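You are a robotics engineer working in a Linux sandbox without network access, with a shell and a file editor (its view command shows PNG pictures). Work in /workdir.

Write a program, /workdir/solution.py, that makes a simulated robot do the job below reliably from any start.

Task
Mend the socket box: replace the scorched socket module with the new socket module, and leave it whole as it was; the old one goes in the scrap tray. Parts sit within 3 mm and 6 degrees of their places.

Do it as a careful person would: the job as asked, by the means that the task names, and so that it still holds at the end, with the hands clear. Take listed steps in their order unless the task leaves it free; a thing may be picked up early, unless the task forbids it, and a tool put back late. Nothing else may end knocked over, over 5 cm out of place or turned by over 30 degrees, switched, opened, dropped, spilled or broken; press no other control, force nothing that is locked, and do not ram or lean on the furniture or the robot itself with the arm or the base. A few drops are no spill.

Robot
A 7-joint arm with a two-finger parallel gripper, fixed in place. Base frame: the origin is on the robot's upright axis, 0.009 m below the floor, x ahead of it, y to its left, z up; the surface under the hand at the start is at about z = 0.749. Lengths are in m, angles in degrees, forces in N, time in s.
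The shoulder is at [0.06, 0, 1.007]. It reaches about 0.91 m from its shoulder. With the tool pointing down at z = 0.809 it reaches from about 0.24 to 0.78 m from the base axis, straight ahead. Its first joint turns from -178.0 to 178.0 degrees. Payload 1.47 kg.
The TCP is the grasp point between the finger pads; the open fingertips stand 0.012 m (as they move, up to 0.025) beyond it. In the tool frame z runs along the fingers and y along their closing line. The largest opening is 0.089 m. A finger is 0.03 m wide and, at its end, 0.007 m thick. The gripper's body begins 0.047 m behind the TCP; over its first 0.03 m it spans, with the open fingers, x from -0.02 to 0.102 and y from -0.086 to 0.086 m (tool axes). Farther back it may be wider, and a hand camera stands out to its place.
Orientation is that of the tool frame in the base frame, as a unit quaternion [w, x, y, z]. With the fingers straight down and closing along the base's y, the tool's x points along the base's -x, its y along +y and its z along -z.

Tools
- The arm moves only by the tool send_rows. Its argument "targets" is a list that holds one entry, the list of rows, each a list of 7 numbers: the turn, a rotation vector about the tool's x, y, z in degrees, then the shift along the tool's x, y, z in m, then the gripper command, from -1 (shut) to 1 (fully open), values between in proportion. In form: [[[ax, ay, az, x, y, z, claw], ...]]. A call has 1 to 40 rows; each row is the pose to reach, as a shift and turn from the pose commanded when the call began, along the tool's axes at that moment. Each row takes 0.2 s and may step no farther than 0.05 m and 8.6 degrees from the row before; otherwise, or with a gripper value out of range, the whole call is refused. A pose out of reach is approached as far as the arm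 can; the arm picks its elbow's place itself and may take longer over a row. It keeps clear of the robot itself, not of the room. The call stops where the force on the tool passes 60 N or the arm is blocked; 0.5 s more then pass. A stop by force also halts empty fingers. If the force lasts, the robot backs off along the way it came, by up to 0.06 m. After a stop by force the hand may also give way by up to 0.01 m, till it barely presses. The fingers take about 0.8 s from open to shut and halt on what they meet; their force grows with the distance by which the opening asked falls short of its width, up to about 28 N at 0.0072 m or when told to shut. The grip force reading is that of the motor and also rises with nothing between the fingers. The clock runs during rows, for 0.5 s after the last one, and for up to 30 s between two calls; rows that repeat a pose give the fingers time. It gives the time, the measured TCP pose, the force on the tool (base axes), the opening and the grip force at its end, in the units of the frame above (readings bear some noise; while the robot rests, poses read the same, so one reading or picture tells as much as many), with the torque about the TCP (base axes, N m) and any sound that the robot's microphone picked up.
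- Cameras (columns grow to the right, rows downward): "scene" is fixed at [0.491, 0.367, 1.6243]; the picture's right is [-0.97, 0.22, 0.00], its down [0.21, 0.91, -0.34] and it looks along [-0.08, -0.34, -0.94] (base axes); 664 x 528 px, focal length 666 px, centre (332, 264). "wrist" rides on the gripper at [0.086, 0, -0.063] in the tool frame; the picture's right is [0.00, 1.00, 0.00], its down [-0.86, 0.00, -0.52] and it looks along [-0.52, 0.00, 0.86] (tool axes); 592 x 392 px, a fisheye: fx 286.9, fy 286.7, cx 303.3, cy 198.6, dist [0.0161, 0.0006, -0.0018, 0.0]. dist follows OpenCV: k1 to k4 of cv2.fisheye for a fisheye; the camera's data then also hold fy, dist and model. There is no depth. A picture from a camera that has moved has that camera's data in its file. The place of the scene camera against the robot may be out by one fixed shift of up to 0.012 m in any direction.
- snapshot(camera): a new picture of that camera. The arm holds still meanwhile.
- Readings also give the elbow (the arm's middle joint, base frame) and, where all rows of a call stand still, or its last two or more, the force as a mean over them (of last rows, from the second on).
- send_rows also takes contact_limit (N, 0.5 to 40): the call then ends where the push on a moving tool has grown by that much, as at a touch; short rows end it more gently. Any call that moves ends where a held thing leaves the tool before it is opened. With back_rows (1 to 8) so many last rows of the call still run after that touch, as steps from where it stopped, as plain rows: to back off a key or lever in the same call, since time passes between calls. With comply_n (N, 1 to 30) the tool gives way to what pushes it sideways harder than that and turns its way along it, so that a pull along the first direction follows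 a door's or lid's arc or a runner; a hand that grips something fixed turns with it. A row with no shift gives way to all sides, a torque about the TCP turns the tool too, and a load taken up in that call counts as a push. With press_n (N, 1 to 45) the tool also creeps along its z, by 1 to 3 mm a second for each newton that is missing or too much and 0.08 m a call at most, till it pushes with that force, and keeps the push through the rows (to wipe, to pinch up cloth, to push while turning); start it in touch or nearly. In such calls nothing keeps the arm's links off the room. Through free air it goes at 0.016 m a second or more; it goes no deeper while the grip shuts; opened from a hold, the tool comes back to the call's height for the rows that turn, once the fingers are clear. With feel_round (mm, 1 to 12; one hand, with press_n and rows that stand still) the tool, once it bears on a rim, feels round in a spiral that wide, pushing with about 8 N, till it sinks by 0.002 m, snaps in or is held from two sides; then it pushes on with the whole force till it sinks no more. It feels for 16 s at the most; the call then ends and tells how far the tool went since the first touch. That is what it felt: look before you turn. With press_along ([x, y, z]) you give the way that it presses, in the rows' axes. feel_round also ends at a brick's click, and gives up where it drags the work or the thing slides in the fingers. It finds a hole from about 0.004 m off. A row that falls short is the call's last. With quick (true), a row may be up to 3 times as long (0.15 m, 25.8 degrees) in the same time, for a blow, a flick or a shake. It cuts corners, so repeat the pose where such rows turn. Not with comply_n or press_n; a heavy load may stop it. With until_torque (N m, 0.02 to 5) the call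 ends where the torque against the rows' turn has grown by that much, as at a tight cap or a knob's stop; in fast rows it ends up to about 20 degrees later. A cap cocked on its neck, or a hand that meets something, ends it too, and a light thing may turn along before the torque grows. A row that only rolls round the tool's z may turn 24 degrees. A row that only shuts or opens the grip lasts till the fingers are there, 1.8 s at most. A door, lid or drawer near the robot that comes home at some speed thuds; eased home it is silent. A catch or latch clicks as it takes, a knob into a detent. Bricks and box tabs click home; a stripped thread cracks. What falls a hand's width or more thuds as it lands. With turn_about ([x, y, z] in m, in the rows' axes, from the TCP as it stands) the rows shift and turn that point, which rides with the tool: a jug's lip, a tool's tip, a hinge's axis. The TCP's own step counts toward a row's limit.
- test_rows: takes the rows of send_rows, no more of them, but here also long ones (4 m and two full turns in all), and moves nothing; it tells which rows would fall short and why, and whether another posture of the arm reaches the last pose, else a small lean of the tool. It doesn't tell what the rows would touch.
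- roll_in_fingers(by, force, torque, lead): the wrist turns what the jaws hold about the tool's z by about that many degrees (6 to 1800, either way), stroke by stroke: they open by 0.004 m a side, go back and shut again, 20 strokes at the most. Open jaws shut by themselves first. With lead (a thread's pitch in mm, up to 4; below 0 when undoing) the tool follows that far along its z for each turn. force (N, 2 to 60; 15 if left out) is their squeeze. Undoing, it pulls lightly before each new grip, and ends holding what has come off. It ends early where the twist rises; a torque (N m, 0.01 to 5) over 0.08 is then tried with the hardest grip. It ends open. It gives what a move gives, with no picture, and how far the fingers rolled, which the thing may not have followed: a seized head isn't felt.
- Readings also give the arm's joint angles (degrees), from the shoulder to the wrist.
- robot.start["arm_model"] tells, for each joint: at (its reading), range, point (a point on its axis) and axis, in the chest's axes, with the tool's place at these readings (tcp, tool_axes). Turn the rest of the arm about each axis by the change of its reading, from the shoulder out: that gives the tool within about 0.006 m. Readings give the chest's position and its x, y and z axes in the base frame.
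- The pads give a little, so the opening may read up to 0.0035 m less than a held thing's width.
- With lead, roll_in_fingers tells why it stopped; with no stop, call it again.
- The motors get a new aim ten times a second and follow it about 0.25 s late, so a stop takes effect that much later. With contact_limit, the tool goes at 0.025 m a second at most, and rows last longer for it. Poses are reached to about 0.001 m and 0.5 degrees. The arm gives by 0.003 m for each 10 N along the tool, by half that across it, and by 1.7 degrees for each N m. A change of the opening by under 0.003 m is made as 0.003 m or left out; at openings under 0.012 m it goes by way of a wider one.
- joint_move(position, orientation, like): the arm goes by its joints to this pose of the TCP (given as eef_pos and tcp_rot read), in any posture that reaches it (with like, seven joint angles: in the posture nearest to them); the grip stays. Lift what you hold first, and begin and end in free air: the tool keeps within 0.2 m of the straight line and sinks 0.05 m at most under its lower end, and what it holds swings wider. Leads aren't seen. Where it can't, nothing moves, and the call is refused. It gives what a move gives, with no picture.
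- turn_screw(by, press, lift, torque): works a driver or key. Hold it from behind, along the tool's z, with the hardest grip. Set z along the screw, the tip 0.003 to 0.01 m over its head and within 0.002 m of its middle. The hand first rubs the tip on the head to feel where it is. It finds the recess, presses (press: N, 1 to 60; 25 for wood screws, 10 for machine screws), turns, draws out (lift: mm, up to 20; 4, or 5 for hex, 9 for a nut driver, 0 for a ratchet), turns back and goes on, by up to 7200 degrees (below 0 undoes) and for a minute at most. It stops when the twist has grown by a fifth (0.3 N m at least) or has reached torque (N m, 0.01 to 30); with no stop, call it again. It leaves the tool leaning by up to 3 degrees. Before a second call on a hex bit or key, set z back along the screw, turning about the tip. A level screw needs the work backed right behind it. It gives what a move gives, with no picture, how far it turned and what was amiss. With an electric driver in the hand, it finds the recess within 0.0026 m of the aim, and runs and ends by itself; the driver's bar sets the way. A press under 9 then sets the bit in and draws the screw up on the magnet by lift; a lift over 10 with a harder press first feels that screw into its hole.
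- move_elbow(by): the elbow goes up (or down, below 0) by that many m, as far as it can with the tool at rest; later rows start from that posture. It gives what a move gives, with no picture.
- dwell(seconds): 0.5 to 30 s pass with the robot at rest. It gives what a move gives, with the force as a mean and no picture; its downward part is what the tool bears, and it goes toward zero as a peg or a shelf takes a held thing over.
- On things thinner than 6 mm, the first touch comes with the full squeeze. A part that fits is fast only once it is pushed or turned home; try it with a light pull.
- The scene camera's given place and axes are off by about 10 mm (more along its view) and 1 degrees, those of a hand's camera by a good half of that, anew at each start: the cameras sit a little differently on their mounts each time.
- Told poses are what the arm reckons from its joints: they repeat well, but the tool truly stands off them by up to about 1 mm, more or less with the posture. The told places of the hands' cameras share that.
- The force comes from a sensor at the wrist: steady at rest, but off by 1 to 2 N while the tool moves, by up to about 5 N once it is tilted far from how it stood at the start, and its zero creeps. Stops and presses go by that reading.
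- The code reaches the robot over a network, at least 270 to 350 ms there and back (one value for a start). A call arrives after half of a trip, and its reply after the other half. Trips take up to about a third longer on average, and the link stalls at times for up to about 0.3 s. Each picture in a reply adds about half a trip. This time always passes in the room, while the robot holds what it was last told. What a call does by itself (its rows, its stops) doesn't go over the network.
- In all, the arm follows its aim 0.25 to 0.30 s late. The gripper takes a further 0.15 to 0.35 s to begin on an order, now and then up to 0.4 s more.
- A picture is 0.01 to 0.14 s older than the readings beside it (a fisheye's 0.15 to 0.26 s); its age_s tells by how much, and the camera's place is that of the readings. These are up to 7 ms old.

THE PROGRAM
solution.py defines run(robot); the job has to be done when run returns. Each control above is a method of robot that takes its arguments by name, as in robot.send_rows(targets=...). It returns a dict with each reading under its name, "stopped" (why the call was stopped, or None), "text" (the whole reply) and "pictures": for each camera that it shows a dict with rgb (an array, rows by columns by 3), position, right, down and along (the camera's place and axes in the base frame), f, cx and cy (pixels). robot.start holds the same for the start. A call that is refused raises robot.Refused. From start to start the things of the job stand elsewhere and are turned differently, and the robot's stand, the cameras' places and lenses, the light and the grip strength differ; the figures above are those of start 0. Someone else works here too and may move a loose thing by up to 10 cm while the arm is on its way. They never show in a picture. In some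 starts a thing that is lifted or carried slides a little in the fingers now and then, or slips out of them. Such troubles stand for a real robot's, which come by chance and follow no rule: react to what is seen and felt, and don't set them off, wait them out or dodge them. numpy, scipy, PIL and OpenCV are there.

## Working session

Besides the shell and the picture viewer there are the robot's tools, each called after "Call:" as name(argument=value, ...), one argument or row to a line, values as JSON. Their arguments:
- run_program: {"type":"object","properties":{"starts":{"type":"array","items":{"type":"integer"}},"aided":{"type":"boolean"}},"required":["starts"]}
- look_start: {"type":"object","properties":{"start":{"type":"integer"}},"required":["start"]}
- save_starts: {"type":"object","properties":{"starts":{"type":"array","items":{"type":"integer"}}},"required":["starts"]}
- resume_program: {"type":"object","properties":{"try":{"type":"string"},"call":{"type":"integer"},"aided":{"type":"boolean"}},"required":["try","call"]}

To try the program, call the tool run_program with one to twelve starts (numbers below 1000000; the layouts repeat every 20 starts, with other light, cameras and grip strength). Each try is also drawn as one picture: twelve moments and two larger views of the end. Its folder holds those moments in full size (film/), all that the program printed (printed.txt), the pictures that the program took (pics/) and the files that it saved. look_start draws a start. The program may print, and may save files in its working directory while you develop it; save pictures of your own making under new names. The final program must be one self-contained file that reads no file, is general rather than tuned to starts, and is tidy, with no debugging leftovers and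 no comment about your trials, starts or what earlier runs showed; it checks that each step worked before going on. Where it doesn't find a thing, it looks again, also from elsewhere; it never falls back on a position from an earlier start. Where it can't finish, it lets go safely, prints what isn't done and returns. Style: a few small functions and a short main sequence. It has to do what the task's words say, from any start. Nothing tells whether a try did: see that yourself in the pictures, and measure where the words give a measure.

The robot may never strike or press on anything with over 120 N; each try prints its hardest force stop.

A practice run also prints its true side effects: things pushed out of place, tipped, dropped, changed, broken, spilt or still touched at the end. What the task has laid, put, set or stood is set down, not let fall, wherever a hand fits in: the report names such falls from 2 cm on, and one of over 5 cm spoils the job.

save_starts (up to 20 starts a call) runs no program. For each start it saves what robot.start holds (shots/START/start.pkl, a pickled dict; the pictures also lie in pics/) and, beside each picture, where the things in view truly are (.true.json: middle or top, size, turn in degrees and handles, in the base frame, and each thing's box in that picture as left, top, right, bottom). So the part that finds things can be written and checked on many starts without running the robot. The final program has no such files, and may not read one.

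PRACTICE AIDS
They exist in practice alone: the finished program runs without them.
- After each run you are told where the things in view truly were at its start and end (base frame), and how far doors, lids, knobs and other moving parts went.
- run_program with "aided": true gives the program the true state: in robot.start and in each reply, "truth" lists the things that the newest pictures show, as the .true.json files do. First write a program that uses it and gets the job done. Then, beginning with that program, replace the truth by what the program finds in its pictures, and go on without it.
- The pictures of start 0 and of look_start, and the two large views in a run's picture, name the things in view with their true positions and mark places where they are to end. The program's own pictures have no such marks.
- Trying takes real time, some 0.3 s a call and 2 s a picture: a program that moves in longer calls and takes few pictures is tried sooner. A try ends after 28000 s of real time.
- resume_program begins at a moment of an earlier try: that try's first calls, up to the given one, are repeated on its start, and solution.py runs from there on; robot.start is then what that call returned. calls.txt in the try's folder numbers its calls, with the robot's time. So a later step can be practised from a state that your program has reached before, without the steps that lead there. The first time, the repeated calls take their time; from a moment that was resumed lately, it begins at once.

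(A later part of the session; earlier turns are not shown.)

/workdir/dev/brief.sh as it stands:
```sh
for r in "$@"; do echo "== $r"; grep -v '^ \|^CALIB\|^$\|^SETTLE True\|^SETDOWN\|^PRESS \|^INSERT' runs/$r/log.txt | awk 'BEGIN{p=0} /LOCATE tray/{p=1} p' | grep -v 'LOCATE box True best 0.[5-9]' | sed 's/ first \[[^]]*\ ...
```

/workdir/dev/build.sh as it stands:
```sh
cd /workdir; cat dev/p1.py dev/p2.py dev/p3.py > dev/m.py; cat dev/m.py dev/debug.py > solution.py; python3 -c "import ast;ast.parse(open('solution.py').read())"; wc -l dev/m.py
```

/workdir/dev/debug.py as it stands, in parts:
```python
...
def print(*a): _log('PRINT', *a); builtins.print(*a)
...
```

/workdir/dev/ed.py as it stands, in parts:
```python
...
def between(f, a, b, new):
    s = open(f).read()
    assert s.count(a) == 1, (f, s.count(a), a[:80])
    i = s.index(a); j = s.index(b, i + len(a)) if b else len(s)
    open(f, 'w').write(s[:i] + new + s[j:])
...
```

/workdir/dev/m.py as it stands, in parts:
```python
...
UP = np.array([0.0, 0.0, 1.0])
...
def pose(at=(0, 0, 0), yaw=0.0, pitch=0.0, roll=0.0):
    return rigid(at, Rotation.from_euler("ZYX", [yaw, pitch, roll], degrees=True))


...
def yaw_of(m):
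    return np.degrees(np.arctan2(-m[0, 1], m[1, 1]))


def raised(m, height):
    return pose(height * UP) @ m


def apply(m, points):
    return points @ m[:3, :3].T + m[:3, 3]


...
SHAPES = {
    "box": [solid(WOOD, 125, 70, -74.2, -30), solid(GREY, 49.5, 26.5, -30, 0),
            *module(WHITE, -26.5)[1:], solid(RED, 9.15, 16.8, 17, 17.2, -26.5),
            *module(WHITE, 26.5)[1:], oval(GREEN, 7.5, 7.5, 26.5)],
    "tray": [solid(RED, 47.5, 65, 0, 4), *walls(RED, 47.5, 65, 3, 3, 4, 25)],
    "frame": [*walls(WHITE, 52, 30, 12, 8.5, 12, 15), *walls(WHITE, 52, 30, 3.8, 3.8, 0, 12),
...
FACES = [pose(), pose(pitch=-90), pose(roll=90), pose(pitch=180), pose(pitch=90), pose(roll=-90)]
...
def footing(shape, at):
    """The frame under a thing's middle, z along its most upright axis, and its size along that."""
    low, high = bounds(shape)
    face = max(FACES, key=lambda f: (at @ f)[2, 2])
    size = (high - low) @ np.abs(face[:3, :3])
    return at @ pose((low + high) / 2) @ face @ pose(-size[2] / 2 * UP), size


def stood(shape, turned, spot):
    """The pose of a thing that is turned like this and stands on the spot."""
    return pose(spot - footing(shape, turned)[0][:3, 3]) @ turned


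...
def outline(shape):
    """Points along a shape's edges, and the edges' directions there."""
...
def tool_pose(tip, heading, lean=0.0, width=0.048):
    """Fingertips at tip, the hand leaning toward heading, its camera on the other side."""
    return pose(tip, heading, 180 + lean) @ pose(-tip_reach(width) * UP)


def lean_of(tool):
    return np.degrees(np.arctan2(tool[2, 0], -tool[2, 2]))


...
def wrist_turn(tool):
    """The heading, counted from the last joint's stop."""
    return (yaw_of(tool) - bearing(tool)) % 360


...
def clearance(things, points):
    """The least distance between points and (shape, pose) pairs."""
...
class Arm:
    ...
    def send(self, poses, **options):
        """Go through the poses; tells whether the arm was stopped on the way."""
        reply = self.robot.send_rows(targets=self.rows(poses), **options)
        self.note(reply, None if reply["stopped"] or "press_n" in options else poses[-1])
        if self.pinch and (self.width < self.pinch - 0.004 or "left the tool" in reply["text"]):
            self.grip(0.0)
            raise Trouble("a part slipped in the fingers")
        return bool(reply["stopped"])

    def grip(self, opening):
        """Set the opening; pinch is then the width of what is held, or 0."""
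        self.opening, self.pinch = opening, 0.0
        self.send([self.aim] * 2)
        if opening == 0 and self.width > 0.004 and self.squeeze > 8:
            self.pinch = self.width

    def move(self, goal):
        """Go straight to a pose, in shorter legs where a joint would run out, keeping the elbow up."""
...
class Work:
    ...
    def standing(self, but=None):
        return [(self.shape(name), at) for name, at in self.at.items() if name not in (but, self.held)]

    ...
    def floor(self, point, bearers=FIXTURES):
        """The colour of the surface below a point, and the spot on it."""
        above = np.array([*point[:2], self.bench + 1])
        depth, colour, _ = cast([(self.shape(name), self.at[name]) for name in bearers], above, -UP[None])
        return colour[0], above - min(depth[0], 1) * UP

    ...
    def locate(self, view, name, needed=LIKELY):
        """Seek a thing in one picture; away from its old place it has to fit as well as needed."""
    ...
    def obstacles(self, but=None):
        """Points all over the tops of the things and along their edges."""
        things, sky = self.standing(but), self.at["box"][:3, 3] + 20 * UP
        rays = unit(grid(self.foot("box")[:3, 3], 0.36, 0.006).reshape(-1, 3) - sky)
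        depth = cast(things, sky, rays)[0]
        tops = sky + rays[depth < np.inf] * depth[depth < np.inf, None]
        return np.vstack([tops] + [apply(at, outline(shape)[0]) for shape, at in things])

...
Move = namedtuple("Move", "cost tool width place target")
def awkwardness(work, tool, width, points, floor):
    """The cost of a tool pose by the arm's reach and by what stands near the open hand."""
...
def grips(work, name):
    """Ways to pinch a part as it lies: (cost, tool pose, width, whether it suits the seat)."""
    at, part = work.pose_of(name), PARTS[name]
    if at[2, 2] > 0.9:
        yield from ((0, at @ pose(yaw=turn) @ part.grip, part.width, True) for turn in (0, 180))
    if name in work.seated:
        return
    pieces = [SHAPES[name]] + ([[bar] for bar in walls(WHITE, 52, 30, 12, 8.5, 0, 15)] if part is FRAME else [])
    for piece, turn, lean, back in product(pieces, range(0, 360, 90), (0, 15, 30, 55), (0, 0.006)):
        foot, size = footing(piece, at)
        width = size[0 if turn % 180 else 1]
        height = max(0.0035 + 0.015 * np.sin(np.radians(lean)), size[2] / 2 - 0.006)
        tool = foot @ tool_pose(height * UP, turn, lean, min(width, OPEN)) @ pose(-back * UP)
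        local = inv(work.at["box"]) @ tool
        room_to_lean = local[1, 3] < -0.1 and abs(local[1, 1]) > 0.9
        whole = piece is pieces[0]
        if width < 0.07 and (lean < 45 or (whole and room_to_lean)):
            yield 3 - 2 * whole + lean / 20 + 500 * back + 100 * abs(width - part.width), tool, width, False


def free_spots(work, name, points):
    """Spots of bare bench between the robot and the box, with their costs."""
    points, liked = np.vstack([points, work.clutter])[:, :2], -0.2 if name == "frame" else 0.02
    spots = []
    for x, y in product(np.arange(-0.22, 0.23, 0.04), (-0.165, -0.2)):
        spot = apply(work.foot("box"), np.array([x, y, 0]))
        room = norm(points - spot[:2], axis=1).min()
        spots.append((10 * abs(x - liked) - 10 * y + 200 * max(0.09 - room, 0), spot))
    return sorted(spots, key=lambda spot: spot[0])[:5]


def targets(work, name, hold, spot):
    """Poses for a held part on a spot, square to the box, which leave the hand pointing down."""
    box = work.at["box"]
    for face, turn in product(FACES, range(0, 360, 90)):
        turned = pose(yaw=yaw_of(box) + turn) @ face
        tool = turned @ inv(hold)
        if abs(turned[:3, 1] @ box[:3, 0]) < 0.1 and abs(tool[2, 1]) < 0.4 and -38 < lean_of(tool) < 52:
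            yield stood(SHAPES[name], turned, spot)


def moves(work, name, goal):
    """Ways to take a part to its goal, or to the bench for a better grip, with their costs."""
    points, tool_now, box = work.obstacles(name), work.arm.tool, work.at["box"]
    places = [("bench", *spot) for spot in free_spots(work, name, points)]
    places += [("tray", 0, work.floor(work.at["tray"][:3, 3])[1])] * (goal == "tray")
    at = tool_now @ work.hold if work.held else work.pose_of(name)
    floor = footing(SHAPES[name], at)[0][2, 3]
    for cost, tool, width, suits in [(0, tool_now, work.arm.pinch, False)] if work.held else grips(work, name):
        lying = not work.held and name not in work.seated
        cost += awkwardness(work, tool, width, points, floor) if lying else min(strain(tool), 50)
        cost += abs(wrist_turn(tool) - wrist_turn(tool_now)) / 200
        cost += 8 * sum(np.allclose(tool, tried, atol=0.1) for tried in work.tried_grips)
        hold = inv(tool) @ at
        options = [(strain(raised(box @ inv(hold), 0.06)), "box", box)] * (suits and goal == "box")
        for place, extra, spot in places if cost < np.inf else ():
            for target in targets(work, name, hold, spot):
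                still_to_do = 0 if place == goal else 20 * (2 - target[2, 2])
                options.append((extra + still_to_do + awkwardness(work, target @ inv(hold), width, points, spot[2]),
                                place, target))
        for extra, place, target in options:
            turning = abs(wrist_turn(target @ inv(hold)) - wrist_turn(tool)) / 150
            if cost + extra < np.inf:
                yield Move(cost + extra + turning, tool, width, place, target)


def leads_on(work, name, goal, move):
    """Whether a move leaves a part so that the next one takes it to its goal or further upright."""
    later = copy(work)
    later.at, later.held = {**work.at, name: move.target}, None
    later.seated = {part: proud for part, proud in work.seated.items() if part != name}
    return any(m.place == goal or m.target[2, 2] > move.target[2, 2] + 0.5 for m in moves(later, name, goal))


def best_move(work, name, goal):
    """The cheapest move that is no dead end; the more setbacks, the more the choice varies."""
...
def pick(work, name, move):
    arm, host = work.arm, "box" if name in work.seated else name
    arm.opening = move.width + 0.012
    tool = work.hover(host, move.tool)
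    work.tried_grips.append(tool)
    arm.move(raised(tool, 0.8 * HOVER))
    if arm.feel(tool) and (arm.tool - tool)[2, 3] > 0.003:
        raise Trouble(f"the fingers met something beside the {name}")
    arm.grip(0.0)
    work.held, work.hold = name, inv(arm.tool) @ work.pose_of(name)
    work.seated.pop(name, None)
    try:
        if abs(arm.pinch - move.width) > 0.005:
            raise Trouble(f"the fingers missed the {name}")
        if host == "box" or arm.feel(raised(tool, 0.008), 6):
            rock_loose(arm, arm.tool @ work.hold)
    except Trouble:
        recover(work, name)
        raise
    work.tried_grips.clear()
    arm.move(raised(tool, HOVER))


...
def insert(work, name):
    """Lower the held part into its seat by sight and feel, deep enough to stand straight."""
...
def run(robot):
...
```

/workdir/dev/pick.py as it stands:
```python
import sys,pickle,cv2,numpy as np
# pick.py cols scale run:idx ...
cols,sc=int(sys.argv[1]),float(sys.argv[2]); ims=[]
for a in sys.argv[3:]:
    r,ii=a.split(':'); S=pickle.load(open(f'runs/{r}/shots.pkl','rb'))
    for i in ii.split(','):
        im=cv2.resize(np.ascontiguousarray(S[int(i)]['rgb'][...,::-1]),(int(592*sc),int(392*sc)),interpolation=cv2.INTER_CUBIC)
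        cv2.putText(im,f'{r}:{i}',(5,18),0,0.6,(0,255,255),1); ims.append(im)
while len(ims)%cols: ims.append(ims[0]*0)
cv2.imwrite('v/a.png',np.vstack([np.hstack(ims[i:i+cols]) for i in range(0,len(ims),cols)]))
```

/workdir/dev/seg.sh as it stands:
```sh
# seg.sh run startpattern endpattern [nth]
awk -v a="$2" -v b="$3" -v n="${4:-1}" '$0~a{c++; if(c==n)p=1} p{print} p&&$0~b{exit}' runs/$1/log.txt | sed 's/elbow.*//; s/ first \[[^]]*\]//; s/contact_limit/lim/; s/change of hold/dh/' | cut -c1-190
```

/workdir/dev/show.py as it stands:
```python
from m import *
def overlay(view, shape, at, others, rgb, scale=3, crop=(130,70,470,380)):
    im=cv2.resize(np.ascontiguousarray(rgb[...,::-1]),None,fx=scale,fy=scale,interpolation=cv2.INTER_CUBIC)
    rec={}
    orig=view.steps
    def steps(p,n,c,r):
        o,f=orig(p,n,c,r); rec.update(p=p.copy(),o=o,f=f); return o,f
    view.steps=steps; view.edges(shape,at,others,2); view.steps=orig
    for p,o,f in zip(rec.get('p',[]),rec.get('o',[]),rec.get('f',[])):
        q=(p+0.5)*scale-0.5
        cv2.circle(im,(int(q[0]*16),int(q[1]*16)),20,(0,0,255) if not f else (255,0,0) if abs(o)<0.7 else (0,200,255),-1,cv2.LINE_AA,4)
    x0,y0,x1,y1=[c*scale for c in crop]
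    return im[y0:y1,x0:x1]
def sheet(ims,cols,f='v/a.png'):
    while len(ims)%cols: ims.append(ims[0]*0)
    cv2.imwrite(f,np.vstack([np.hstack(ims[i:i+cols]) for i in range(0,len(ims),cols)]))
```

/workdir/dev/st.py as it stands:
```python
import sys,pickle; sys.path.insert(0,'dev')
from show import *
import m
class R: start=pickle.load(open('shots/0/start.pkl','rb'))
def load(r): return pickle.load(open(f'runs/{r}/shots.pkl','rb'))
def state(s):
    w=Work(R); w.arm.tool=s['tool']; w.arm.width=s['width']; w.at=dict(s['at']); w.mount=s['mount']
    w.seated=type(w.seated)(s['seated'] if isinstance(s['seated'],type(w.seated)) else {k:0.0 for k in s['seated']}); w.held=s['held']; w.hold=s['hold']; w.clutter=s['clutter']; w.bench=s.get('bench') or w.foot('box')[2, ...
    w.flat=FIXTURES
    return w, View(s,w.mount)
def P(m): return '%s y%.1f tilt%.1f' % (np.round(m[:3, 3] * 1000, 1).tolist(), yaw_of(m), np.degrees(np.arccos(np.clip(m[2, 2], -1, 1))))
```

```bash
cd /workdir && cat > /tmp/e.py <<'EOF'
import sys; sys.path.insert(0,'dev'); from ed import *
between(P3, "    for piece, turn, lean, back in product(pieces", "\n\ndef free_spots", '''    for piece, turn, lean in product(pieces, range(0, 360, 90), (0, 15, 30, 55)):
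        foot, size = footing(piece, at)
        width, whole = size[0 if turn % 180 else 1], piece is pieces[0]
        height = max(0.0035 + 0.015 * np.sin(np.radians(lean)), size[2] / 2 - 0.006)
        for aside, back in ((0, 0), (0, 0.006), (0.009, size[2] / 4), (-0.009, size[2] / 4)) * int(width < 0.07):
            tool = foot @ pose(yaw=turn) @ tool_pose((aside, 0, height), 0, lean, width) @ pose(-back * UP)
            local = inv(work.at["box"]) @ tool
            room_to_lean = local[1, 3] < -0.1 and abs(local[1, 1]) > 0.9
            if lean < 45 or (whole and room_to_lean):
                oddness = lean / 20 + 500 * (abs(aside) + back) + 100 * abs(width - part.width)
                yield 3 - 2 * whole + oddness, tool, width, False
''')
sub(P3, "        if abs(arm.pinch - move.width) > 0.005:", "        if not arm.pinch or abs(max(arm.pinch, 0.008) - move.width) > 0.005:")
sub(P2, "self.width > 0.004 and self.squeeze > 8", "self.width > 0.002 and self.squeeze > 8")
sub(P2, "self.width < self.pinch - 0.004 or", "self.width < max(self.pinch - 0.004, 0.002) or")
EOF
python3 /tmp/e.py; sh dev/build.sh
cat > dev/t17.py <<'EOF'
from st import *
import time
rng=np.random.default_rng(int(sys.argv[1]))
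res=[]
for r in sys.argv[2:]:
    S=load(r); s=[x for x in S if 'frame' in x['at'] and 'old module' in x['at'] and x['held'] is None and norm((x['at']['old module']-x['at']['tray'])[:2,3])<0.03][0]
    for name,goal in (('old module','tray'),('new module','box')):
        n=0
        while n<30:
            w,v=state(s); w.at.pop(name)
            x,y=(rng.uniform(-0.17,0.0),rng.uniform(-0.11,0.11)) if goal=='tray' else (rng.uniform(-0.08,0.12),rng.uniform(-0.115,0.05))
            p=apply(w.at['box'],np.array([x,y,0])); spot=w.floor(p)[1]
            f=rng.choice([0,0,1,1,1,2,3])
            at=stood(SHAPES[name],pose(yaw=rng.uniform(0,360))@FACES[f],spot)
            pts=apply(raised(at,0.001),outline(SHAPES[name])[0])
            if clearance(w.standing(),pts)<=0 or spot[2]>w.at['box'][2,3]-0.02: continue
            gap=clearance(w.standing(),pts[pts[:,2]>spot[2]+0.012])
            if gap>0.0115: continue
            n+=1; w.at[name]=at
            best=next(iter(moves(w,name,goal)),None)
            res.append((name,best is not None))
            if best is None: print(r,name,'face',f,'x %.0f y %.0f z %.0f yaw %.0f gap %.0f'%(x*1000,y*1000,(spot[2]-w.bench)*1000,(yaw_of(footing(SHAPES[name],at)[0])-yaw_of(w.at['box']))%180,gap*1000),'r %.2f'%norm(p[:2]))
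for n in ('old module','new module'): print(n,np.mean([b for a,b in res if a==n]))
EOF
export OMP_NUM_THREADS=1; (python3 dev/t17.py 1 039_start20 039_start22 > /tmp/a.txt 2>&1 &  python3 dev/t17.py 2 041_start37 039_start25 > /tmp/b.txt 2>&1; wait); cat /tmp/a.txt /tmp/b.txt
```

```text
1044 dev/m.py
old module 1.0
new module 1.0
041_start37 old module face 2 x -84 y 96 z -0 yaw 64 gap 9 r 0.78
041_start37 old module face 1 x -8 y 61 z 45 yaw 150 gap 9 r 0.75
041_start37 old module face 1 x -38 y 103 z -0 yaw 150 gap 7 r 0.79
old module 0.95
new module 1.0
```

```bash
cd /workdir && cat dev/m.py dev/debug.py dev/x_drop.py > solution.py
```

```text
(no output)
```

Call:
run_program(
  starts=[36,38,39,40,41,42],
  aided=true,
)

```text
start 36: the program ran to its end; ended at 294 s after 157 calls; force stops 0; side effects: mod new on the floor; picture: runs/042_start36/film.png
truly, at the start (base frame, m): switch module middle [0.541, -0.065, 0.812], turned -91.0 degrees; new socket module middle [0.382, -0.242, 0.749], turned 82.0 degrees; lamp module middle [0.541, -0.118, 0.812], turned -91.0 degrees; cover frame middle [0.541, -0.092, 0.818], turned -91.0 degrees; scorched socket module middle [0.541, -0.092, 0.812], turned -91.0 degrees; mod scrap top [0.545, 0.121, 0.74], turned -91.0 degrees; scrap tray middle [0.545, 0.121, 0.749], turned -91.0 degrees
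truly, at the end (base frame, m): 
Setback: test drop.
Setback: test drop.
Setback: there is no way to take the new module to the box.
Setback: there is no way to take the new module to the box.
Setback: there is no way to take the new module to the box.
Setback: there is no way to take the new module to the box.
Setback: there is no way to take the new module to the box.
Setback: there is no way to take the new module to the box.
Setback: there is no way to take the new module to the box.
Stopped: too many setbacks. Not done: fit the new module; put the cover frame back.

start 38: the program ran to its end; ended at 641 s after 404 calls; force stops 0; side effects: none; picture: runs/042_start38/film.png
truly, at the start (base frame, m): switch module middle [0.426, 0.543, 0.811], turned -42.0 degrees; new socket module middle [0.537, 0.326, 0.748], turned 162.0 degrees; lamp module middle [0.466, 0.507, 0.811], turned -42.0 degrees; cover frame middle [0.446, 0.525, 0.817], turned -42.0 degrees; scorched socket module middle [0.446, 0.525, 0.811], turned -42.0 degrees; mod scrap top [0.287, 0.667, 0.739], turned -42.0 degrees
truly, at the end (base frame, m): switch module middle [0.425, 0.542, 0.811], turned -42.0 degrees; new socket module middle [0.445, 0.525, 0.811], turned -42.0 degrees; lamp module middle [0.465, 0.507, 0.811], turned -42.0 degrees; cover frame middle [0.445, 0.525, 0.817], turned 138.0 degrees; scorched socket module middle [0.287, 0.666, 0.754], turned -42.0 degrees; mod scrap top [0.287, 0.667, 0.739], turned -42.0 degrees; socket block middle [0.445, 0.525, 0.772], turned -42.0 degrees; scrap tray middle [0.287, 0.667, 0.748], turned -42.0 degrees; rubber damper middle [0.64, 0.371, 0.74], turned 138.0 degrees; rubber damper middle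 [0.6, 0.327, 0.74], turned 138.0 degrees; rubber damper middle [0.677, 0.338, 0.74], turned 138.0 degrees; rubber damper middle [0.637, 0.293, 0.74], turned 138.0 degrees
Setback: test drop.
Setback: the new module is not where it was.
Setback: the new module is not where it was.
Setback: test drop.
Setback: the new module is not where it was.
The socket box is mended.

start 39: the program ran to its end; ended at 248 s after 128 calls; force stops 0; side effects: mod burnt was dropped, not set down; picture: runs/042_start39/film.png
truly, at the start (base frame, m): switch module middle [0.551, -0.043, 0.821], turned -88.0 degrees; new socket module middle [0.426, -0.291, 0.758], turned -9.0 degrees; lamp module middle [0.553, -0.096, 0.821], turned -88.0 degrees; cover frame middle [0.552, -0.07, 0.827], turned -88.0 degrees; scorched socket module middle [0.552, -0.07, 0.821], turned -88.0 degrees; mod scrap top [0.543, 0.143, 0.749], turned -88.0 degrees; rubber damper middle [0.516, -0.319, 0.75], turned 92.0 degrees; rubber damper middle [0.518, -0.368, 0.75], turned 92.0 degrees; rubber damper middle [0.576, -0.316, 0.75], turned 92.0 degrees; rubber damper middle [0.578, -0.366, 0.75], turned 92.0 degrees; socket block middle [0.552, -0.07, 0.782], turned -88.0 degrees; square fan middle [0.567, -0.47, 0.758], turned -85.0 degrees
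truly, at the end (base frame, m): 
Setback: test drop.
Setback: test drop.
Setback: the old module is not where it was.
Setback: the old module is not where it was.
Setback: there is no way to take the old module to the tray.
Setback: there is no way to take the old module to the tray.
Setback: there is no way to take the old module to the tray.
Setback: there is no way to take the old module to the tray.
Setback: there is no way to take the old module to the tray.
Stopped: too many setbacks. Not done: put the scorched module in the scrap tray; fit the new module; put the cover frame back.

start 40: the program ran to its end; ended at 344 s after 195 calls; force stops 0; side effects: none; picture: runs/042_start40/film.png
truly, at the start (base frame, m): switch module middle [0.568, 0.113, 0.825], turned -84.0 degrees; new socket module middle [0.455, -0.028, 0.762], turned 104.0 degrees; lamp module middle [0.573, 0.061, 0.825], turned -84.0 degrees; cover frame middle [0.571, 0.087, 0.831], turned -84.0 degrees; scorched socket module middle [0.571, 0.087, 0.825], turned -84.0 degrees; mod scrap top [0.55, 0.299, 0.753], turned -84.0 degrees; socket block middle [0.571, 0.087, 0.786], turned -84.0 degrees; scrap tray middle [0.55, 0.299, 0.762], turned -84.0 degrees
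truly, at the end (base frame, m): switch module middle [0.568, 0.113, 0.825], turned -84.0 degrees; new socket module middle [0.612, 0.083, 0.823], turned -170.0 degrees; lamp module middle [0.573, 0.06, 0.825], turned -84.0 degrees; cover frame middle [0.39, 0.25, 0.757], turned -84.0 degrees; scorched socket module middle [0.549, 0.3, 0.768], turned -86.0 degrees; mod scrap top [0.551, 0.3, 0.753], turned -84.0 degrees; rubber damper middle [0.55, -0.163, 0.754], turned 96.0 degrees; socket block middle [0.57, 0.086, 0.786], turned -84.0 degrees; rubber damper middle [0.555, -0.213, 0.754], turned 96.0 degrees; rubber damper middle [0.609, -0.157, 0.754], turned 96.0 degrees; rubber damper middle [0.614, -0.207, 0.754], turned 96.0 degrees
Setback: test drop.
Setback: the fingers missed the new module.
Setback: the new module is not where it was.
Setback: test drop.
Setback: there is no way to take the new module to the box.
Setback: there is no way to take the new module to the box.
Setback: there is no way to take the new module to the box.
Setback: there is no way to take the new module to the box.
Setback: there is no way to take the new module to the box.
Setback: there is no way to take the new module to the box.
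Stopped: too many setbacks. Not done: fit the new module; put the cover frame back.

start 41: the program ran to its end; ended at 522 s after 327 calls; force stops 0; side effects: none; picture: runs/042_start41/film.png
truly, at the start (base frame, m): switch module middle [0.47, 0.509, 0.819], turned -47.0 degrees; new socket module middle [0.443, 0.276, 0.755], turned 12.0 degrees; lamp module middle [0.507, 0.471, 0.819], turned -47.0 degrees; cover frame middle [0.489, 0.49, 0.824], turned -47.0 degrees; scorched socket module middle [0.489, 0.49, 0.819], turned -47.0 degrees; mod scrap top [0.343, 0.645, 0.747], turned -47.0 degrees
truly, at the end (base frame, m): switch module middle [0.47, 0.509, 0.819], turned -47.0 degrees; new socket module middle [0.488, 0.49, 0.818], turned -47.0 degrees; lamp module middle [0.507, 0.47, 0.818], turned -47.0 degrees; cover frame middle [0.488, 0.49, 0.824], turned -47.0 degrees; scorched socket module middle [0.342, 0.646, 0.762], turned -47.0 degrees; mod scrap top [0.343, 0.645, 0.747], turned -47.0 degrees; socket block middle [0.488, 0.49, 0.78], turned -47.0 degrees; scrap tray middle [0.343, 0.645, 0.755], turned -47.0 degrees; rubber damper middle [0.669, 0.32, 0.748], turned 133.0 degrees; rubber damper middle [0.625, 0.279, 0.748], turned 133.0 degrees; rubber damper middle [0.703, 0.284, 0.748], turned 133.0 degrees; rubber damper middle [0.659, 0.243, 0.748], turned 133.0 degrees
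Setback: test drop.
Setback: a part slipped in the fingers.
Setback: test drop.
The socket box is mended.

start 42: the program ran to its end; ended at 585 s after 377 calls; force stops 0; side effects: none; picture: runs/042_start42/film.png
truly, at the start (base frame, m): switch module middle [0.521, -0.073, 0.813], turned -90.0 degrees; new socket module middle [0.637, -0.259, 0.75], turned 69.0 degrees; lamp module middle [0.521, -0.126, 0.813], turned -90.0 degrees; cover frame middle [0.521, -0.1, 0.819], turned -90.0 degrees; scorched socket module middle [0.521, -0.1, 0.813], turned -90.0 degrees; mod scrap top [0.521, 0.113, 0.741], turned -90.0 degrees; scrap tray middle [0.521, 0.113, 0.75], turned -90.0 degrees; socket block middle [0.521, -0.1, 0.774], turned -90.0 degrees
truly, at the end (base frame, m): switch module middle [0.521, -0.073, 0.813], turned -90.0 degrees; new socket module middle [0.521, -0.1, 0.813], turned -90.0 degrees; lamp module middle [0.521, -0.126, 0.813], turned -90.0 degrees; cover frame middle [0.521, -0.1, 0.819], turned 90.0 degrees; scorched socket module middle [0.522, 0.113, 0.756], turned -90.0 degrees; mod scrap top [0.521, 0.114, 0.741], turned -90.0 degrees; socket block middle [0.521, -0.1, 0.774], turned -90.0 degrees; scrap tray middle [0.521, 0.114, 0.75], turned -90.0 degrees; rubber damper middle [0.536, -0.347, 0.742], turned 90.0 degrees; rubber damper middle [0.476, -0.347, 0.742], turned 90.0 degrees; rubber damper middle [0.536, -0.397, 0.742], turned 90.0 degrees; rubber damper middle [0.476, -0.397, 0.742], turned 90.0 degrees
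Setback: test drop.
Setback: test drop.
Setback: the new module is not where it was.
Setback: the frame is not where it was.
Setback: the frame is not where it was.
Setback: the frame is not where it was.
Setback: the frame is not where it was.
The socket box is mended.
```

```bash
cd /workdir && sh dev/brief.sh 042_start36 042_start39 042_start40 | uniq
```

```text
== 042_start36
LOCATE tray 0.75 of 2 [546.8, 122.5, 735.5] y89.3 tilt0.1
LOCATE new 0.75 of 4 [381.8, -239.2, 748.6] y81.7 tilt89.9
PICK frame cost 3.3 lean -0 turn 99 w 0.060 -> bench [-220.0, -165.0, -74.2] y-0.0 tilt0.0
PICK old cost 0.3 lean 35 turn 99 w 0.048 -> tray [-214.5, 0.7, -57.1] y-0.0 tilt0.0
DROP old [-54.   0.  53.]
PRINT Setback: test drop.
LOCATE old False best 0.36 of 63 
LOCATE old 0.55 of 64 [578.8, 50.7, 755.4] y-104.5 tilt77.9
RECOVERED old shot 10 mid [-144.   33.  -55.] err 5.4 true tilt 72
PICK old cost 22.1 lean 0 turn 250 w 0.031 -> tray [-214.9, 2.9, -47.2] y39.7 tilt89.9
LOCATE old 0.36 of 64 [575.1, 47.3, 757.3] y-99.5 tilt72.6
LOCATE tray 0.48 of 4 [544.1, 121.4, 735.7] y88.7 tilt0.2
LOCATE old 0.67 of 1 [546.2, 123.0, 762.7] y-110.4 tilt89.9
PICK new cost 27.3 lean 55 turn 301 w 0.048 -> bench [60.0, -165.0, -60.7] y180.0 tilt0.2
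LOCATE new 0.77 of 1 [381.8, -240.4, 748.7] y82.0 tilt90.1
PICK new cost 2.1 lean 35 turn 294 w 0.048 -> box [-0.0, 0.0, 0.0] y0.0 tilt0.0
LOCATE new 0.85 of 1 [373.2, -147.8, 748.8] y88.1 tilt0.1
DROP new [ -4. -32.  81.]
PRINT Setback: test drop.
LOCATE new False best 0.31 of 59 
LOCATE new False best 0.33 of 58 
LOCATE new False best 0.32 of 66 
LOCATE new 0.60 of 30 [606.0, -72.7, 749.1] y176.0 tilt89.9
RECOVERED new shot 19 mid [-21.  64. -61.] NOT IN VIEW
PRINT Setback: there is no way to take the new to the box.
PRINT Stopped: too many setbacks. Not done: fit the new; put the cover frame back.
CPU 76
0
== 042_start39
LOCATE tray 0.72 of 2 [545.2, 143.2, 744.8] y-87.8 tilt0.1
LOCATE new 0.88 of 4 [427.2, -290.2, 758.0] y-9.7 tilt90.0
PICK frame cost 3.1 lean -0 turn 100 w 0.060 -> bench [-220.0, -165.0, -74.2] y-0.0 tilt0.0
DROP frame [-110.  -83.   32.]
PRINT Setback: test drop.
LOCATE frame 0.80 of 9 [379.9, 59.1, 760.1] y68.4 tilt180.0
RECOVERED frame shot 8 mid [-135. -167.  -66.] err 1.2 true tilt 180
PICK frame cost 5.6 lean 0 turn 58 w 0.060 -> bench [-220.0, -165.0, -59.2] y-180.0 tilt179.9
LOCATE frame 0.76 of 1 [379.6, 58.3, 760.1] y68.6 tilt180.0
PICK old cost 0.3 lean 35 turn 100 w 0.048 -> tray [-213.7, 1.4, -56.8] y0.0 tilt0.1
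DROP old [-187.    1.   52.]
PRINT Setback: test drop.
LOCATE old False best 0.51 of 55 
LOCATE old False best 0.50 of 52 
LOCATE old False best 0.54 of 64 
LOCATE old 0.68 of 54 [595.0, 122.7, 765.8] y14.9 tilt180.0
RECOVERED old shot 14 mid [-192.   51.  -54.] NOT IN VIEW
PICK old cost 11.8 lean -0 turn 182 w 0.048 -> tray [-213.8, 2.1, -52.4] y0.0 tilt179.8
LOCATE old 0.30 of 48 [595.1, 125.0, 768.1] y3.2 tilt179.9
PRINT Setback: the old is not where it was.
PICK old cost 13.7 lean 0 turn 80 w 0.026 -> tray [-214.0, 2.1, -52.4] y-180.0 tilt179.8
LOCATE old False best 0.31 of 42 
LOCATE old 0.35 of 36 [589.6, 125.6, 766.2] y1.3 tilt179.9
PRINT Setback: the old is not where it was.
PRINT Setback: there is no way to take the old to the tray.
PRINT Stopped: too many setbacks. Not done: put the scorched module in the scrap tray; fit the new; put the cover frame back.
CPU 77
0
== 042_start40
LOCATE tray 0.70 of 2 [551.2, 301.6, 748.1] y-83.5 tilt0.2
LOCATE new 0.70 of 4 [455.1, -24.3, 762.1] y-76.2 tilt89.9
PICK frame cost 2.5 lean 0 turn 266 w 0.060 -> bench [-180.0, -165.0, -74.2] y0.0 tilt0.1
DROP frame [-101.  -92.   32.]
PRINT Setback: test drop.
LOCATE frame 0.74 of 9 [389.3, 163.0, 763.8] y-100.8 tilt179.9
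RECOVERED frame shot 8 mid [ -93. -173.  -67.] err 2.3 true tilt 180
PICK frame cost 3.0 lean 0 turn 233 w 0.060 -> bench [-180.0, -165.0, -59.2] y0.0 tilt180.0
LOCATE frame 0.72 of 1 [389.6, 161.8, 763.8] y-100.7 tilt179.9
PICK old cost 0.3 lean 35 turn 266 w 0.048 -> tray [-215.7, 1.0, -57.3] y0.0 tilt0.0
LOCATE tray 0.59 of 4 [549.7, 300.7, 749.1] y-84.4 tilt0.1
LOCATE old 0.51 of 36 [549.5, 299.5, 761.5] y-86.2 tilt7.6
PICK new cost 41.6 lean 55 turn 292 w 0.048 -> bench [20.0, -165.0, -60.7] y0.0 tilt0.2
LOCATE new 0.82 of 1 [454.5, -25.4, 761.0] y-76.3 tilt90.0
LOCATE new 0.80 of 2 [454.8, -23.6, 761.0] y-76.9 tilt90.1
RECOVERED new shot 14 mid [ 101. -127.  -62.] err 2.0 true tilt 90
PRINT Setback: the fingers missed the new.
PICK new cost 45.4 lean 0 turn 197 w 0.031 -> bench [18.2, -165.0, -61.5] y-0.0 tilt89.9
LOCATE new 0.82 of 1 [454.2, -23.9, 760.9] y-76.7 tilt90.1
PICK new cost 26.6 lean 55 turn 271 w 0.048 -> bench [20.0, -165.0, -60.7] y-0.0 tilt0.1
LOCATE new 0.72 of 1 [410.1, 52.9, 761.1] y-84.4 tilt90.2
PICK new cost 0.4 lean 35 turn 268 w 0.048 -> box [-0.0, 0.0, -0.0] y-0.0 tilt0.0
LOCATE new 0.87 of 1 [410.3, 52.0, 762.3] y-84.3 tilt0.0
PRINT Setback: the new is not where it was.
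PICK new cost 1.5 lean 35 turn 268 w 0.048 -> box [-0.0, 0.0, -0.0] y-0.0 tilt0.0
LOCATE new 0.87 of 3 [410.4, 51.9, 762.3] y95.5 tilt0.1
DROP new [-17.  -8.  81.]
PRINT Setback: test drop.
LOCATE new False best 0.21 of 55 
LOCATE new False best 0.49 of 50 
LOCATE new 0.67 of 58 [612.8, 86.1, 821.1] y-84.8 tilt88.7
RECOVERED new shot 21 mid [ 8. 42. -2.] err 2.6 true tilt 89
PRINT Setback: there is no way to take the new to the box.
PRINT Stopped: too many setbacks. Not done: fit the new; put the cover frame back.
CPU 111
0
```

View /workdir/runs/042_start36/film.png

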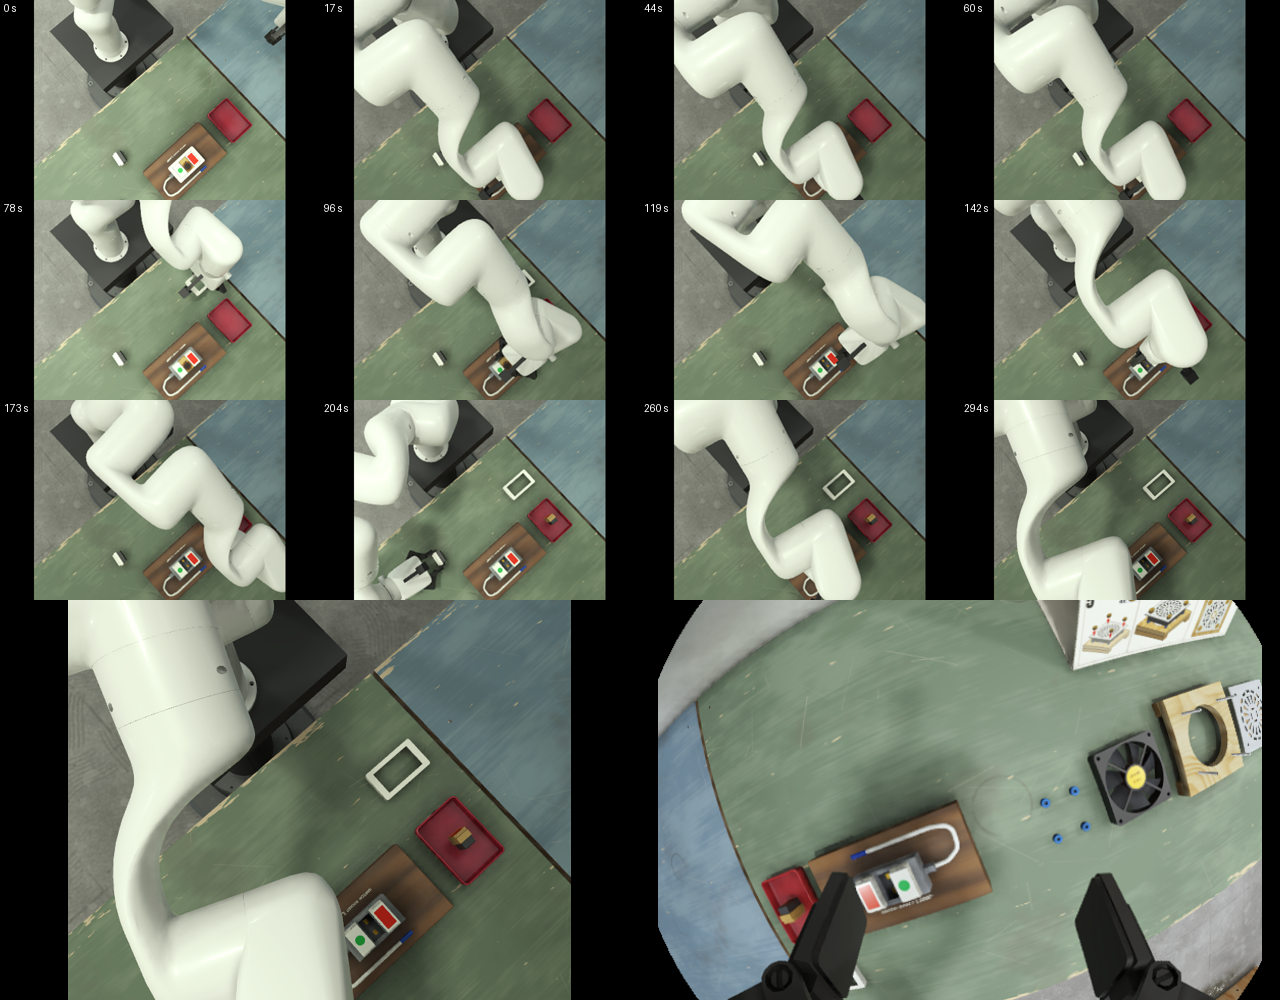

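```bash
cd /workdir && export OMP_NUM_THREADS=1 && cat > /tmp/t.py <<'EOF'
import sys; sys.path.insert(0,'dev')
from st import *
S=load('042_start40')
for i,s in enumerate(S): print(i,s['held'],list(s['seated']),end='; ')
s=S[21]; w,v=state(s); print(w.locate(v,'new module',0.6), P(inv(w.at['box'])@w.at['new module']))
pts=w.obstacles('new module'); floor=w.foot('new module')[2,3]
for c,tool,width,suits in grips(w,'new module'):
    a=awkwardness(w,tool,width,pts,floor)
    if a<np.inf: print('%.1f %.1f'%(c,a),P(inv(w.at['box'])@tool),width)
M=list(moves(w,'new module','box')); print(len(M))
for mv in sorted(M,key=lambda m:m.cost)[:6]: print(mv.cost,P(inv(w.at['box'])@mv.target),leads_on(w,'new module','box',mv))
print(free_spots(w,'new module',pts))
EOF
python3 /tmp/t.py; sh dev/seg.sh 042_start40 "^INSERT" "^DROP" | cut -c1-150
```

```text
0 None ['frame', 'old module']; 1 None ['frame', 'old module']; 2 None ['frame', 'old module']; 3 None ['frame', 'old module']; 4 None ['frame', 'old module']; 5 None ['frame', 'old module']; 6 None ['frame', 'old module']; 7 None ['frame', 'old module']; 8 None ['old module']; 9 None ['old module']; 10 None ['old module']; 11 old module []; 12 None []; 13 None []; 14 None []; 15 None []; 16 None []; 17 None []; 18 None []; 19 None []; 20 None []; 21 None []; True [5.8, 41.6, -2.4] y-0.5 tilt88.7
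13.2 7.2 [6.8, 41.6, 29.6] y-86.1 tilt163.5 0.03050000000000001
15
62.07921163911192 [18.2, -165.0, -50.2] y-137.2 tilt89.9 False
62.47348891311332 [58.2, -165.0, -50.2] y-137.2 tilt89.9 False
62.521021924651826 [-21.8, -165.0, -50.2] y-137.2 tilt89.9 False
63.00530593924653 [20.0, -166.7, -50.2] y-137.2 tilt90.1 False
63.08139271251044 [20.0, -163.2, -50.2] y-137.2 tilt89.9 False
63.162761996703175 [-20.0, -166.7, -50.2] y-137.2 tilt90.1 False
[(np.float64(1.6500000000000006), array([0.40863868, 0.05208207, 0.74900037])), (np.float64(2.0000000000000004), array([0.37380192, 0.04870596, 0.74896067])), (np.float64(2.05), array([0.40478022, 0.09189552, 0.74904233])), (np.float64(2.0500000000000003), array([0.41249715, 0.01226862, 0.74895842])), (np.float64(2.3999999999999995), array([0.36994345, 0.0885194 , 0.74900263]))]
INSERT new module
  #173 t268  [0.4109, 0.048, 0.9323] F [0.4, -1.1, 0.5] M [0.08, 0.05, 0.03] w 0.0481 g 23.1   
  #175 t270  [0.418, 0.0494, 0.9318] F [-0.5, -0.2, 0.0] M [0.03, -0.07, 0.0] w 0.0481 g 23.1   
  #177 t276  [0.5585, 0.0883, 0.9314] F [-0.5, -0.5, -0.1] M [0.08, -0.08, 0.01] w 0.0481 g 23.9   
  #179 t277  [0.565, 0.0902, 0.9313] F [-0.5, -0.3, 0.0] M [0.04, -0.07, 0.01] w 0.0481 g 23.5   
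DROP new module [-17.  -8.  81.]
```

```bash
cd /workdir && export OMP_NUM_THREADS=1 && cat > /tmp/t.py <<'EOF'
import sys; sys.path.insert(0,'dev')
from st import *
S=load('042_start40')
s=S[21]; w,v=state(s); w.locate(v,'new module',0.6)
M=list(moves(w,'new module','box')); B=inv(w.at['box'])
for mv in sorted(M,key=lambda m:m.cost)[:5]:
    print('TARGET',np.round((B@mv.target)[:3,:3]).T.tolist())
    l=copy(w); l.at={**w.at,'new module':mv.target}
    for m2 in sorted(moves(l,'new module','box'),key=lambda m:m.cost)[:2]: print('   ',m2.cost,lean_of(m2.tool),m2.width,np.round((B@m2.target)[:3,:3]).T.tolist())
    pts=l.obstacles('new module')
    for c,tool,width,suits in grips(l,'new module'):
        if lean_of(tool)>45: print('     g %.1f %.1f'%(c,awkwardness(l,tool,width,pts,l.bench)),width,np.round(wrist_turn(tool)))
EOF
python3 /tmp/t.py | head -40
```

```text
TARGET [[-0.0, -1.0, 0.0], [0.0, -0.0, -1.0], [1.0, 0.0, 0.0]]
    45.22075081435433 -7.016709298534876e-15 0.03050000000000001 [[-0.0, -1.0, 0.0], [0.0, -0.0, -1.0], [1.0, 0.0, 0.0]]
    45.50679448138497 -7.016709298534876e-15 0.03050000000000001 [[-0.0, -1.0, 0.0], [0.0, -0.0, -1.0], [1.0, 0.0, 0.0]]
     g 6.0 0.4 0.0255 270.0
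     g 9.0 0.4 0.0255 271.0
     g 16.5 0.4 0.0255 273.0
     g 16.5 0.4 0.0255 270.0
     g 6.0 0.3 0.0255 84.0
     g 9.0 0.3 0.0255 83.0
     g 16.5 0.3 0.0255 81.0
     g 16.5 0.3 0.0255 84.0
TARGET [[-0.0, -1.0, 0.0], [0.0, -0.0, -1.0], [1.0, 0.0, 0.0]]
    45.22949365013804 -7.016709298534876e-15 0.03050000000000001 [[-0.0, -1.0, 0.0], [0.0, -0.0, -1.0], [1.0, 0.0, 0.0]]
    45.51553731716868 -7.016709298534876e-15 0.03050000000000001 [[-0.0, -1.0, 0.0], [0.0, -0.0, -1.0], [1.0, 0.0, 0.0]]
     g 6.0 0.3 0.0255 277.0
     g 9.0 0.2 0.0255 278.0
     g 16.5 0.1 0.0255 280.0
     g 16.5 0.3 0.0255 277.0
     g 6.0 0.4 0.0255 90.0
     g 9.0 0.4 0.0255 89.0
     g 16.5 0.4 0.0255 87.0
     g 16.5 0.4 0.0255 90.0
TARGET [[-0.0, -1.0, 0.0], [0.0, -0.0, -1.0], [1.0, 0.0, 0.0]]
    45.1389339266661 -7.016709298534876e-15 0.03050000000000001 [[-0.0, -1.0, 0.0], [0.0, -0.0, -1.0], [1.0, 0.0, 0.0]]
    45.3392724062804 -7.016709298534876e-15 0.03050000000000001 [[-0.0, -1.0, 0.0], [0.0, -0.0, -1.0], [1.0, 0.0, 0.0]]
     g 6.0 0.3 0.0255 264.0
     g 9.0 0.4 0.0255 265.0
     g 16.5 0.4 0.0255 267.0
     g 16.5 0.4 0.0255 264.0
     g 6.0 0.1 0.0255 77.0
     g 9.0 0.0 0.0255 77.0
     g 16.5 0.0 0.0255 75.0
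     g 16.5 0.1 0.0255 77.0
TARGET [[1.0, -0.0, 0.0], [0.0, -0.0, -1.0], [0.0, 1.0, -0.0]]
    45.64038698688587 -7.016709298534876e-15 0.03050000000000001 [[1.0, -0.0, 0.0], [0.0, -0.0, -1.0], [0.0, 1.0, -0.0]]
    45.67075081435432 -7.016709298534876e-15 0.03050000000000001 [[1.0, -0.0, 0.0], [0.0, -0.0, -1.0], [0.0, 1.0, -0.0]]
     g 5.5 0.4 0.03050000000000001 270.0
     g 8.5 0.4 0.03050000000000001 271.0
     g 16.0 0.4 0.03050000000000001 273.0
     g 16.0 0.4 0.03050000000000001 270.0
```

```bash
cd /workdir && cat > /tmp/e.py <<'EOF'
import sys; sys.path.insert(0,'dev'); from ed import *
sub(P3, """    box = work.at["box"]
    for face, turn in product(FACES, range(0, 360, 90)):
        turned = pose(yaw=yaw_of(box) + turn) @ face
        tool = turned @ inv(hold)
        if abs(turned[:3, 1] @ box[:3, 0]) < 0.1 and abs(tool[2, 1]) < 0.4 and -38 < lean_of(tool) < 52:
""", """    for face, turn in product(FACES, range(0, 360, 90)):
        turned = pose(yaw=yaw_of(work.at["box"]) + turn) @ face
        tool = turned @ inv(hold)
        if abs(tool[2, 1]) < 0.4 and -38 < lean_of(tool) < 52:
""")
sub(P3, """            turning = abs(wrist_turn(target @ inv(hold)) - wrist_turn(tool)) / 150
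            if cost + extra < np.inf:
                yield Move(cost + extra + turning, tool, width, place, target)
""", """            turning = abs(wrist_turn(target @ inv(hold)) - wrist_turn(tool)) / 150
            crosswise = 12 * abs(target[:3, 1] @ box[:3, 0])
            if cost + extra < np.inf:
                yield Move(cost + extra + turning + crosswise, tool, width, place, target)
""")
sub(P3, """            if lean < 45 or (whole and room_to_lean):
""", """            if lean < 45 or (whole and room_to_lean and not aside):
""")
EOF
python3 /tmp/e.py; sh dev/build.sh; export OMP_NUM_THREADS=1 && cat > /tmp/t.py <<'EOF'
import sys,time; sys.path.insert(0,'dev')
from st import *
S=load('042_start40')
s=S[21]; w,v=state(s); w.locate(v,'new module',0.6); B=inv(w.at['box'])
for i in range(5):
    t=time.time(); mv=best_move(w,'new module','box')
    print('%.1fs'%(time.time()-t),'%.1f'%mv.cost,round(lean_of(mv.tool)),round(wrist_turn(mv.tool)),mv.width,mv.place,P(B@mv.target))
    if mv.place=='box': break
    w.at['new module']=mv.target
import cProfile,pstats
w,v=state(S[12]); cProfile.run("best_move(w,'new module','box')",'/tmp/p'); pstats.Stats('/tmp/p').sort_stats('cumtime').print_stats(14)
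EOF
python3 /tmp/t.py | head -40
```

```text
1044 dev/m.py
0.5s 62.1 17 181 0.03050000000000001 bench [18.2, -165.0, -50.2] y-137.2 tilt89.9
0.7s 40.9 55 270 0.0255 bench [20.0, -165.0, -60.7] y-90.0 tilt0.1
0.7s 1.2 35 177 0.048 box [0.0, 0.0, 0.0] y-0.0 tilt0.0
Mon Jan  4 12:50:49 2027    /tmp/p

         896259 function calls (890135 primitive calls) in 0.803 seconds

   Ordered by: cumulative time
   List reduced from 169 to 14 due to restriction <14>

   ncalls  tottime  percall  cumtime  percall filename:lineno(function)
        1    0.000    0.000    0.804    0.804 {built-in method builtins.exec}
        1    0.000    0.000    0.804    0.804 <string>:1(<module>)
        1    0.000    0.000    0.804    0.804 /workdir/dev/m.py:843(best_move)
      453    0.006    0.000    0.803    0.002 /workdir/dev/m.py:809(moves)
11454/5333    0.004    0.000    0.465    0.000 {built-in method builtins.sorted}
      685    0.027    0.000    0.438    0.001 /workdir/dev/m.py:757(awkwardness)
        1    0.000    0.000    0.340    0.340 /workdir/dev/m.py:835(leads_on)
      7/4    0.000    0.000    0.340    0.085 {built-in method builtins.any}
      182    0.000    0.000    0.340    0.002 /workdir/dev/m.py:840(<genexpr>)
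     1554    0.039    0.000    0.291    0.000 /workdir/dev/m.py:400(clearance)
     1554    0.010    0.000    0.191    0.000 /workdir/dev/m.py:764(<genexpr>)
        2    0.001    0.001    0.158    0.079 /workdir/dev/m.py:617(obstacles)
      775    0.014    0.000    0.158    0.000 /workdir/dev/m.py:800(targets)
        8    0.017    0.002    0.146    0.018 /workdir/dev/m.py:153(outline)
```

```bash
cd /workdir && cat > dev/t22.py <<'EOF'
from st import *
import time,collections
rng=np.random.default_rng(int(sys.argv[1]))
res=collections.Counter()
for r in sys.argv[2:]:
    S=load(r); s=[x for x in S if 'frame' in x['at'] and 'old module' in x['at'] and x['held'] is None and norm((x['at']['old module']-x['at']['tray'])[:2,3])<0.03][0]
    for name,goal in (('old module','tray'),('new module','box'),('frame','box')):
        n=0
        while n<14:
            w,v=state(s); w.at.pop(name)
            if name=='frame': w.seated={'new module':0.0}; w.at.pop('new module')
            x,y={'old module':(rng.uniform(-0.25,0.0),rng.uniform(-0.11,0.09)),'new module':(rng.uniform(-0.08,0.16),rng.uniform(-0.22,0.05)),'frame':(rng.uniform(-0.22,0.05),rng.uniform(-0.22,0.0))}[name]
            p=apply(w.at['box'],np.array([x,y,0])); spot=w.floor(p)[1]
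            f=rng.choice([0,3] if name=='frame' else [0,1,1,2,3])
            at=stood(SHAPES[name],pose(yaw=rng.uniform(0,360))@FACES[f],spot)
            pts=apply(raised(at,0.001),outline(SHAPES[name])[0])
            if clearance(w.standing(),pts)<=0 or spot[2]>w.at['box'][2,3]-0.02: continue
            gap=clearance(w.standing(),pts[pts[:,2]>spot[2]+0.012])
            n+=1; w.at[name]=at; k=0
            try:
                for k in range(1,9):
                    mv=best_move(w,name,goal)
                    if mv.place==goal: break
                    w.at[name]=mv.target
            except Trouble:
                print(r,name,'step',k,'face',f,'x %.0f y %.0f z %.0f yaw %.0f gap %.0f'%(x*1000,y*1000,(spot[2]-w.bench)*1000,(yaw_of(footing(SHAPES[name],at)[0])-yaw_of(w.at['box']))%180,gap*1000),'r %.2f'%norm(p[:2])); k=-1
            res[name,k]+=1
print(sorted(res.items()))
EOF
export OMP_NUM_THREADS=1; (python3 dev/t22.py 1 039_start20 039_start22 039_start23 039_start27 > /tmp/a.txt 2>&1 &  python3 dev/t22.py 2 041_start37 039_start25 039_start28 039_start29 > /tmp/b.txt 2>&1; wait); cat /tmp/a.txt /tmp/b.txt; python3 dev/pick.py 3 1 042_start39:13,14,15,16,17 042_start36:19
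```

```text
Still running in the background as job /tmp/bash_jobs.1000/79c3dce28456 (pid 7960).
```

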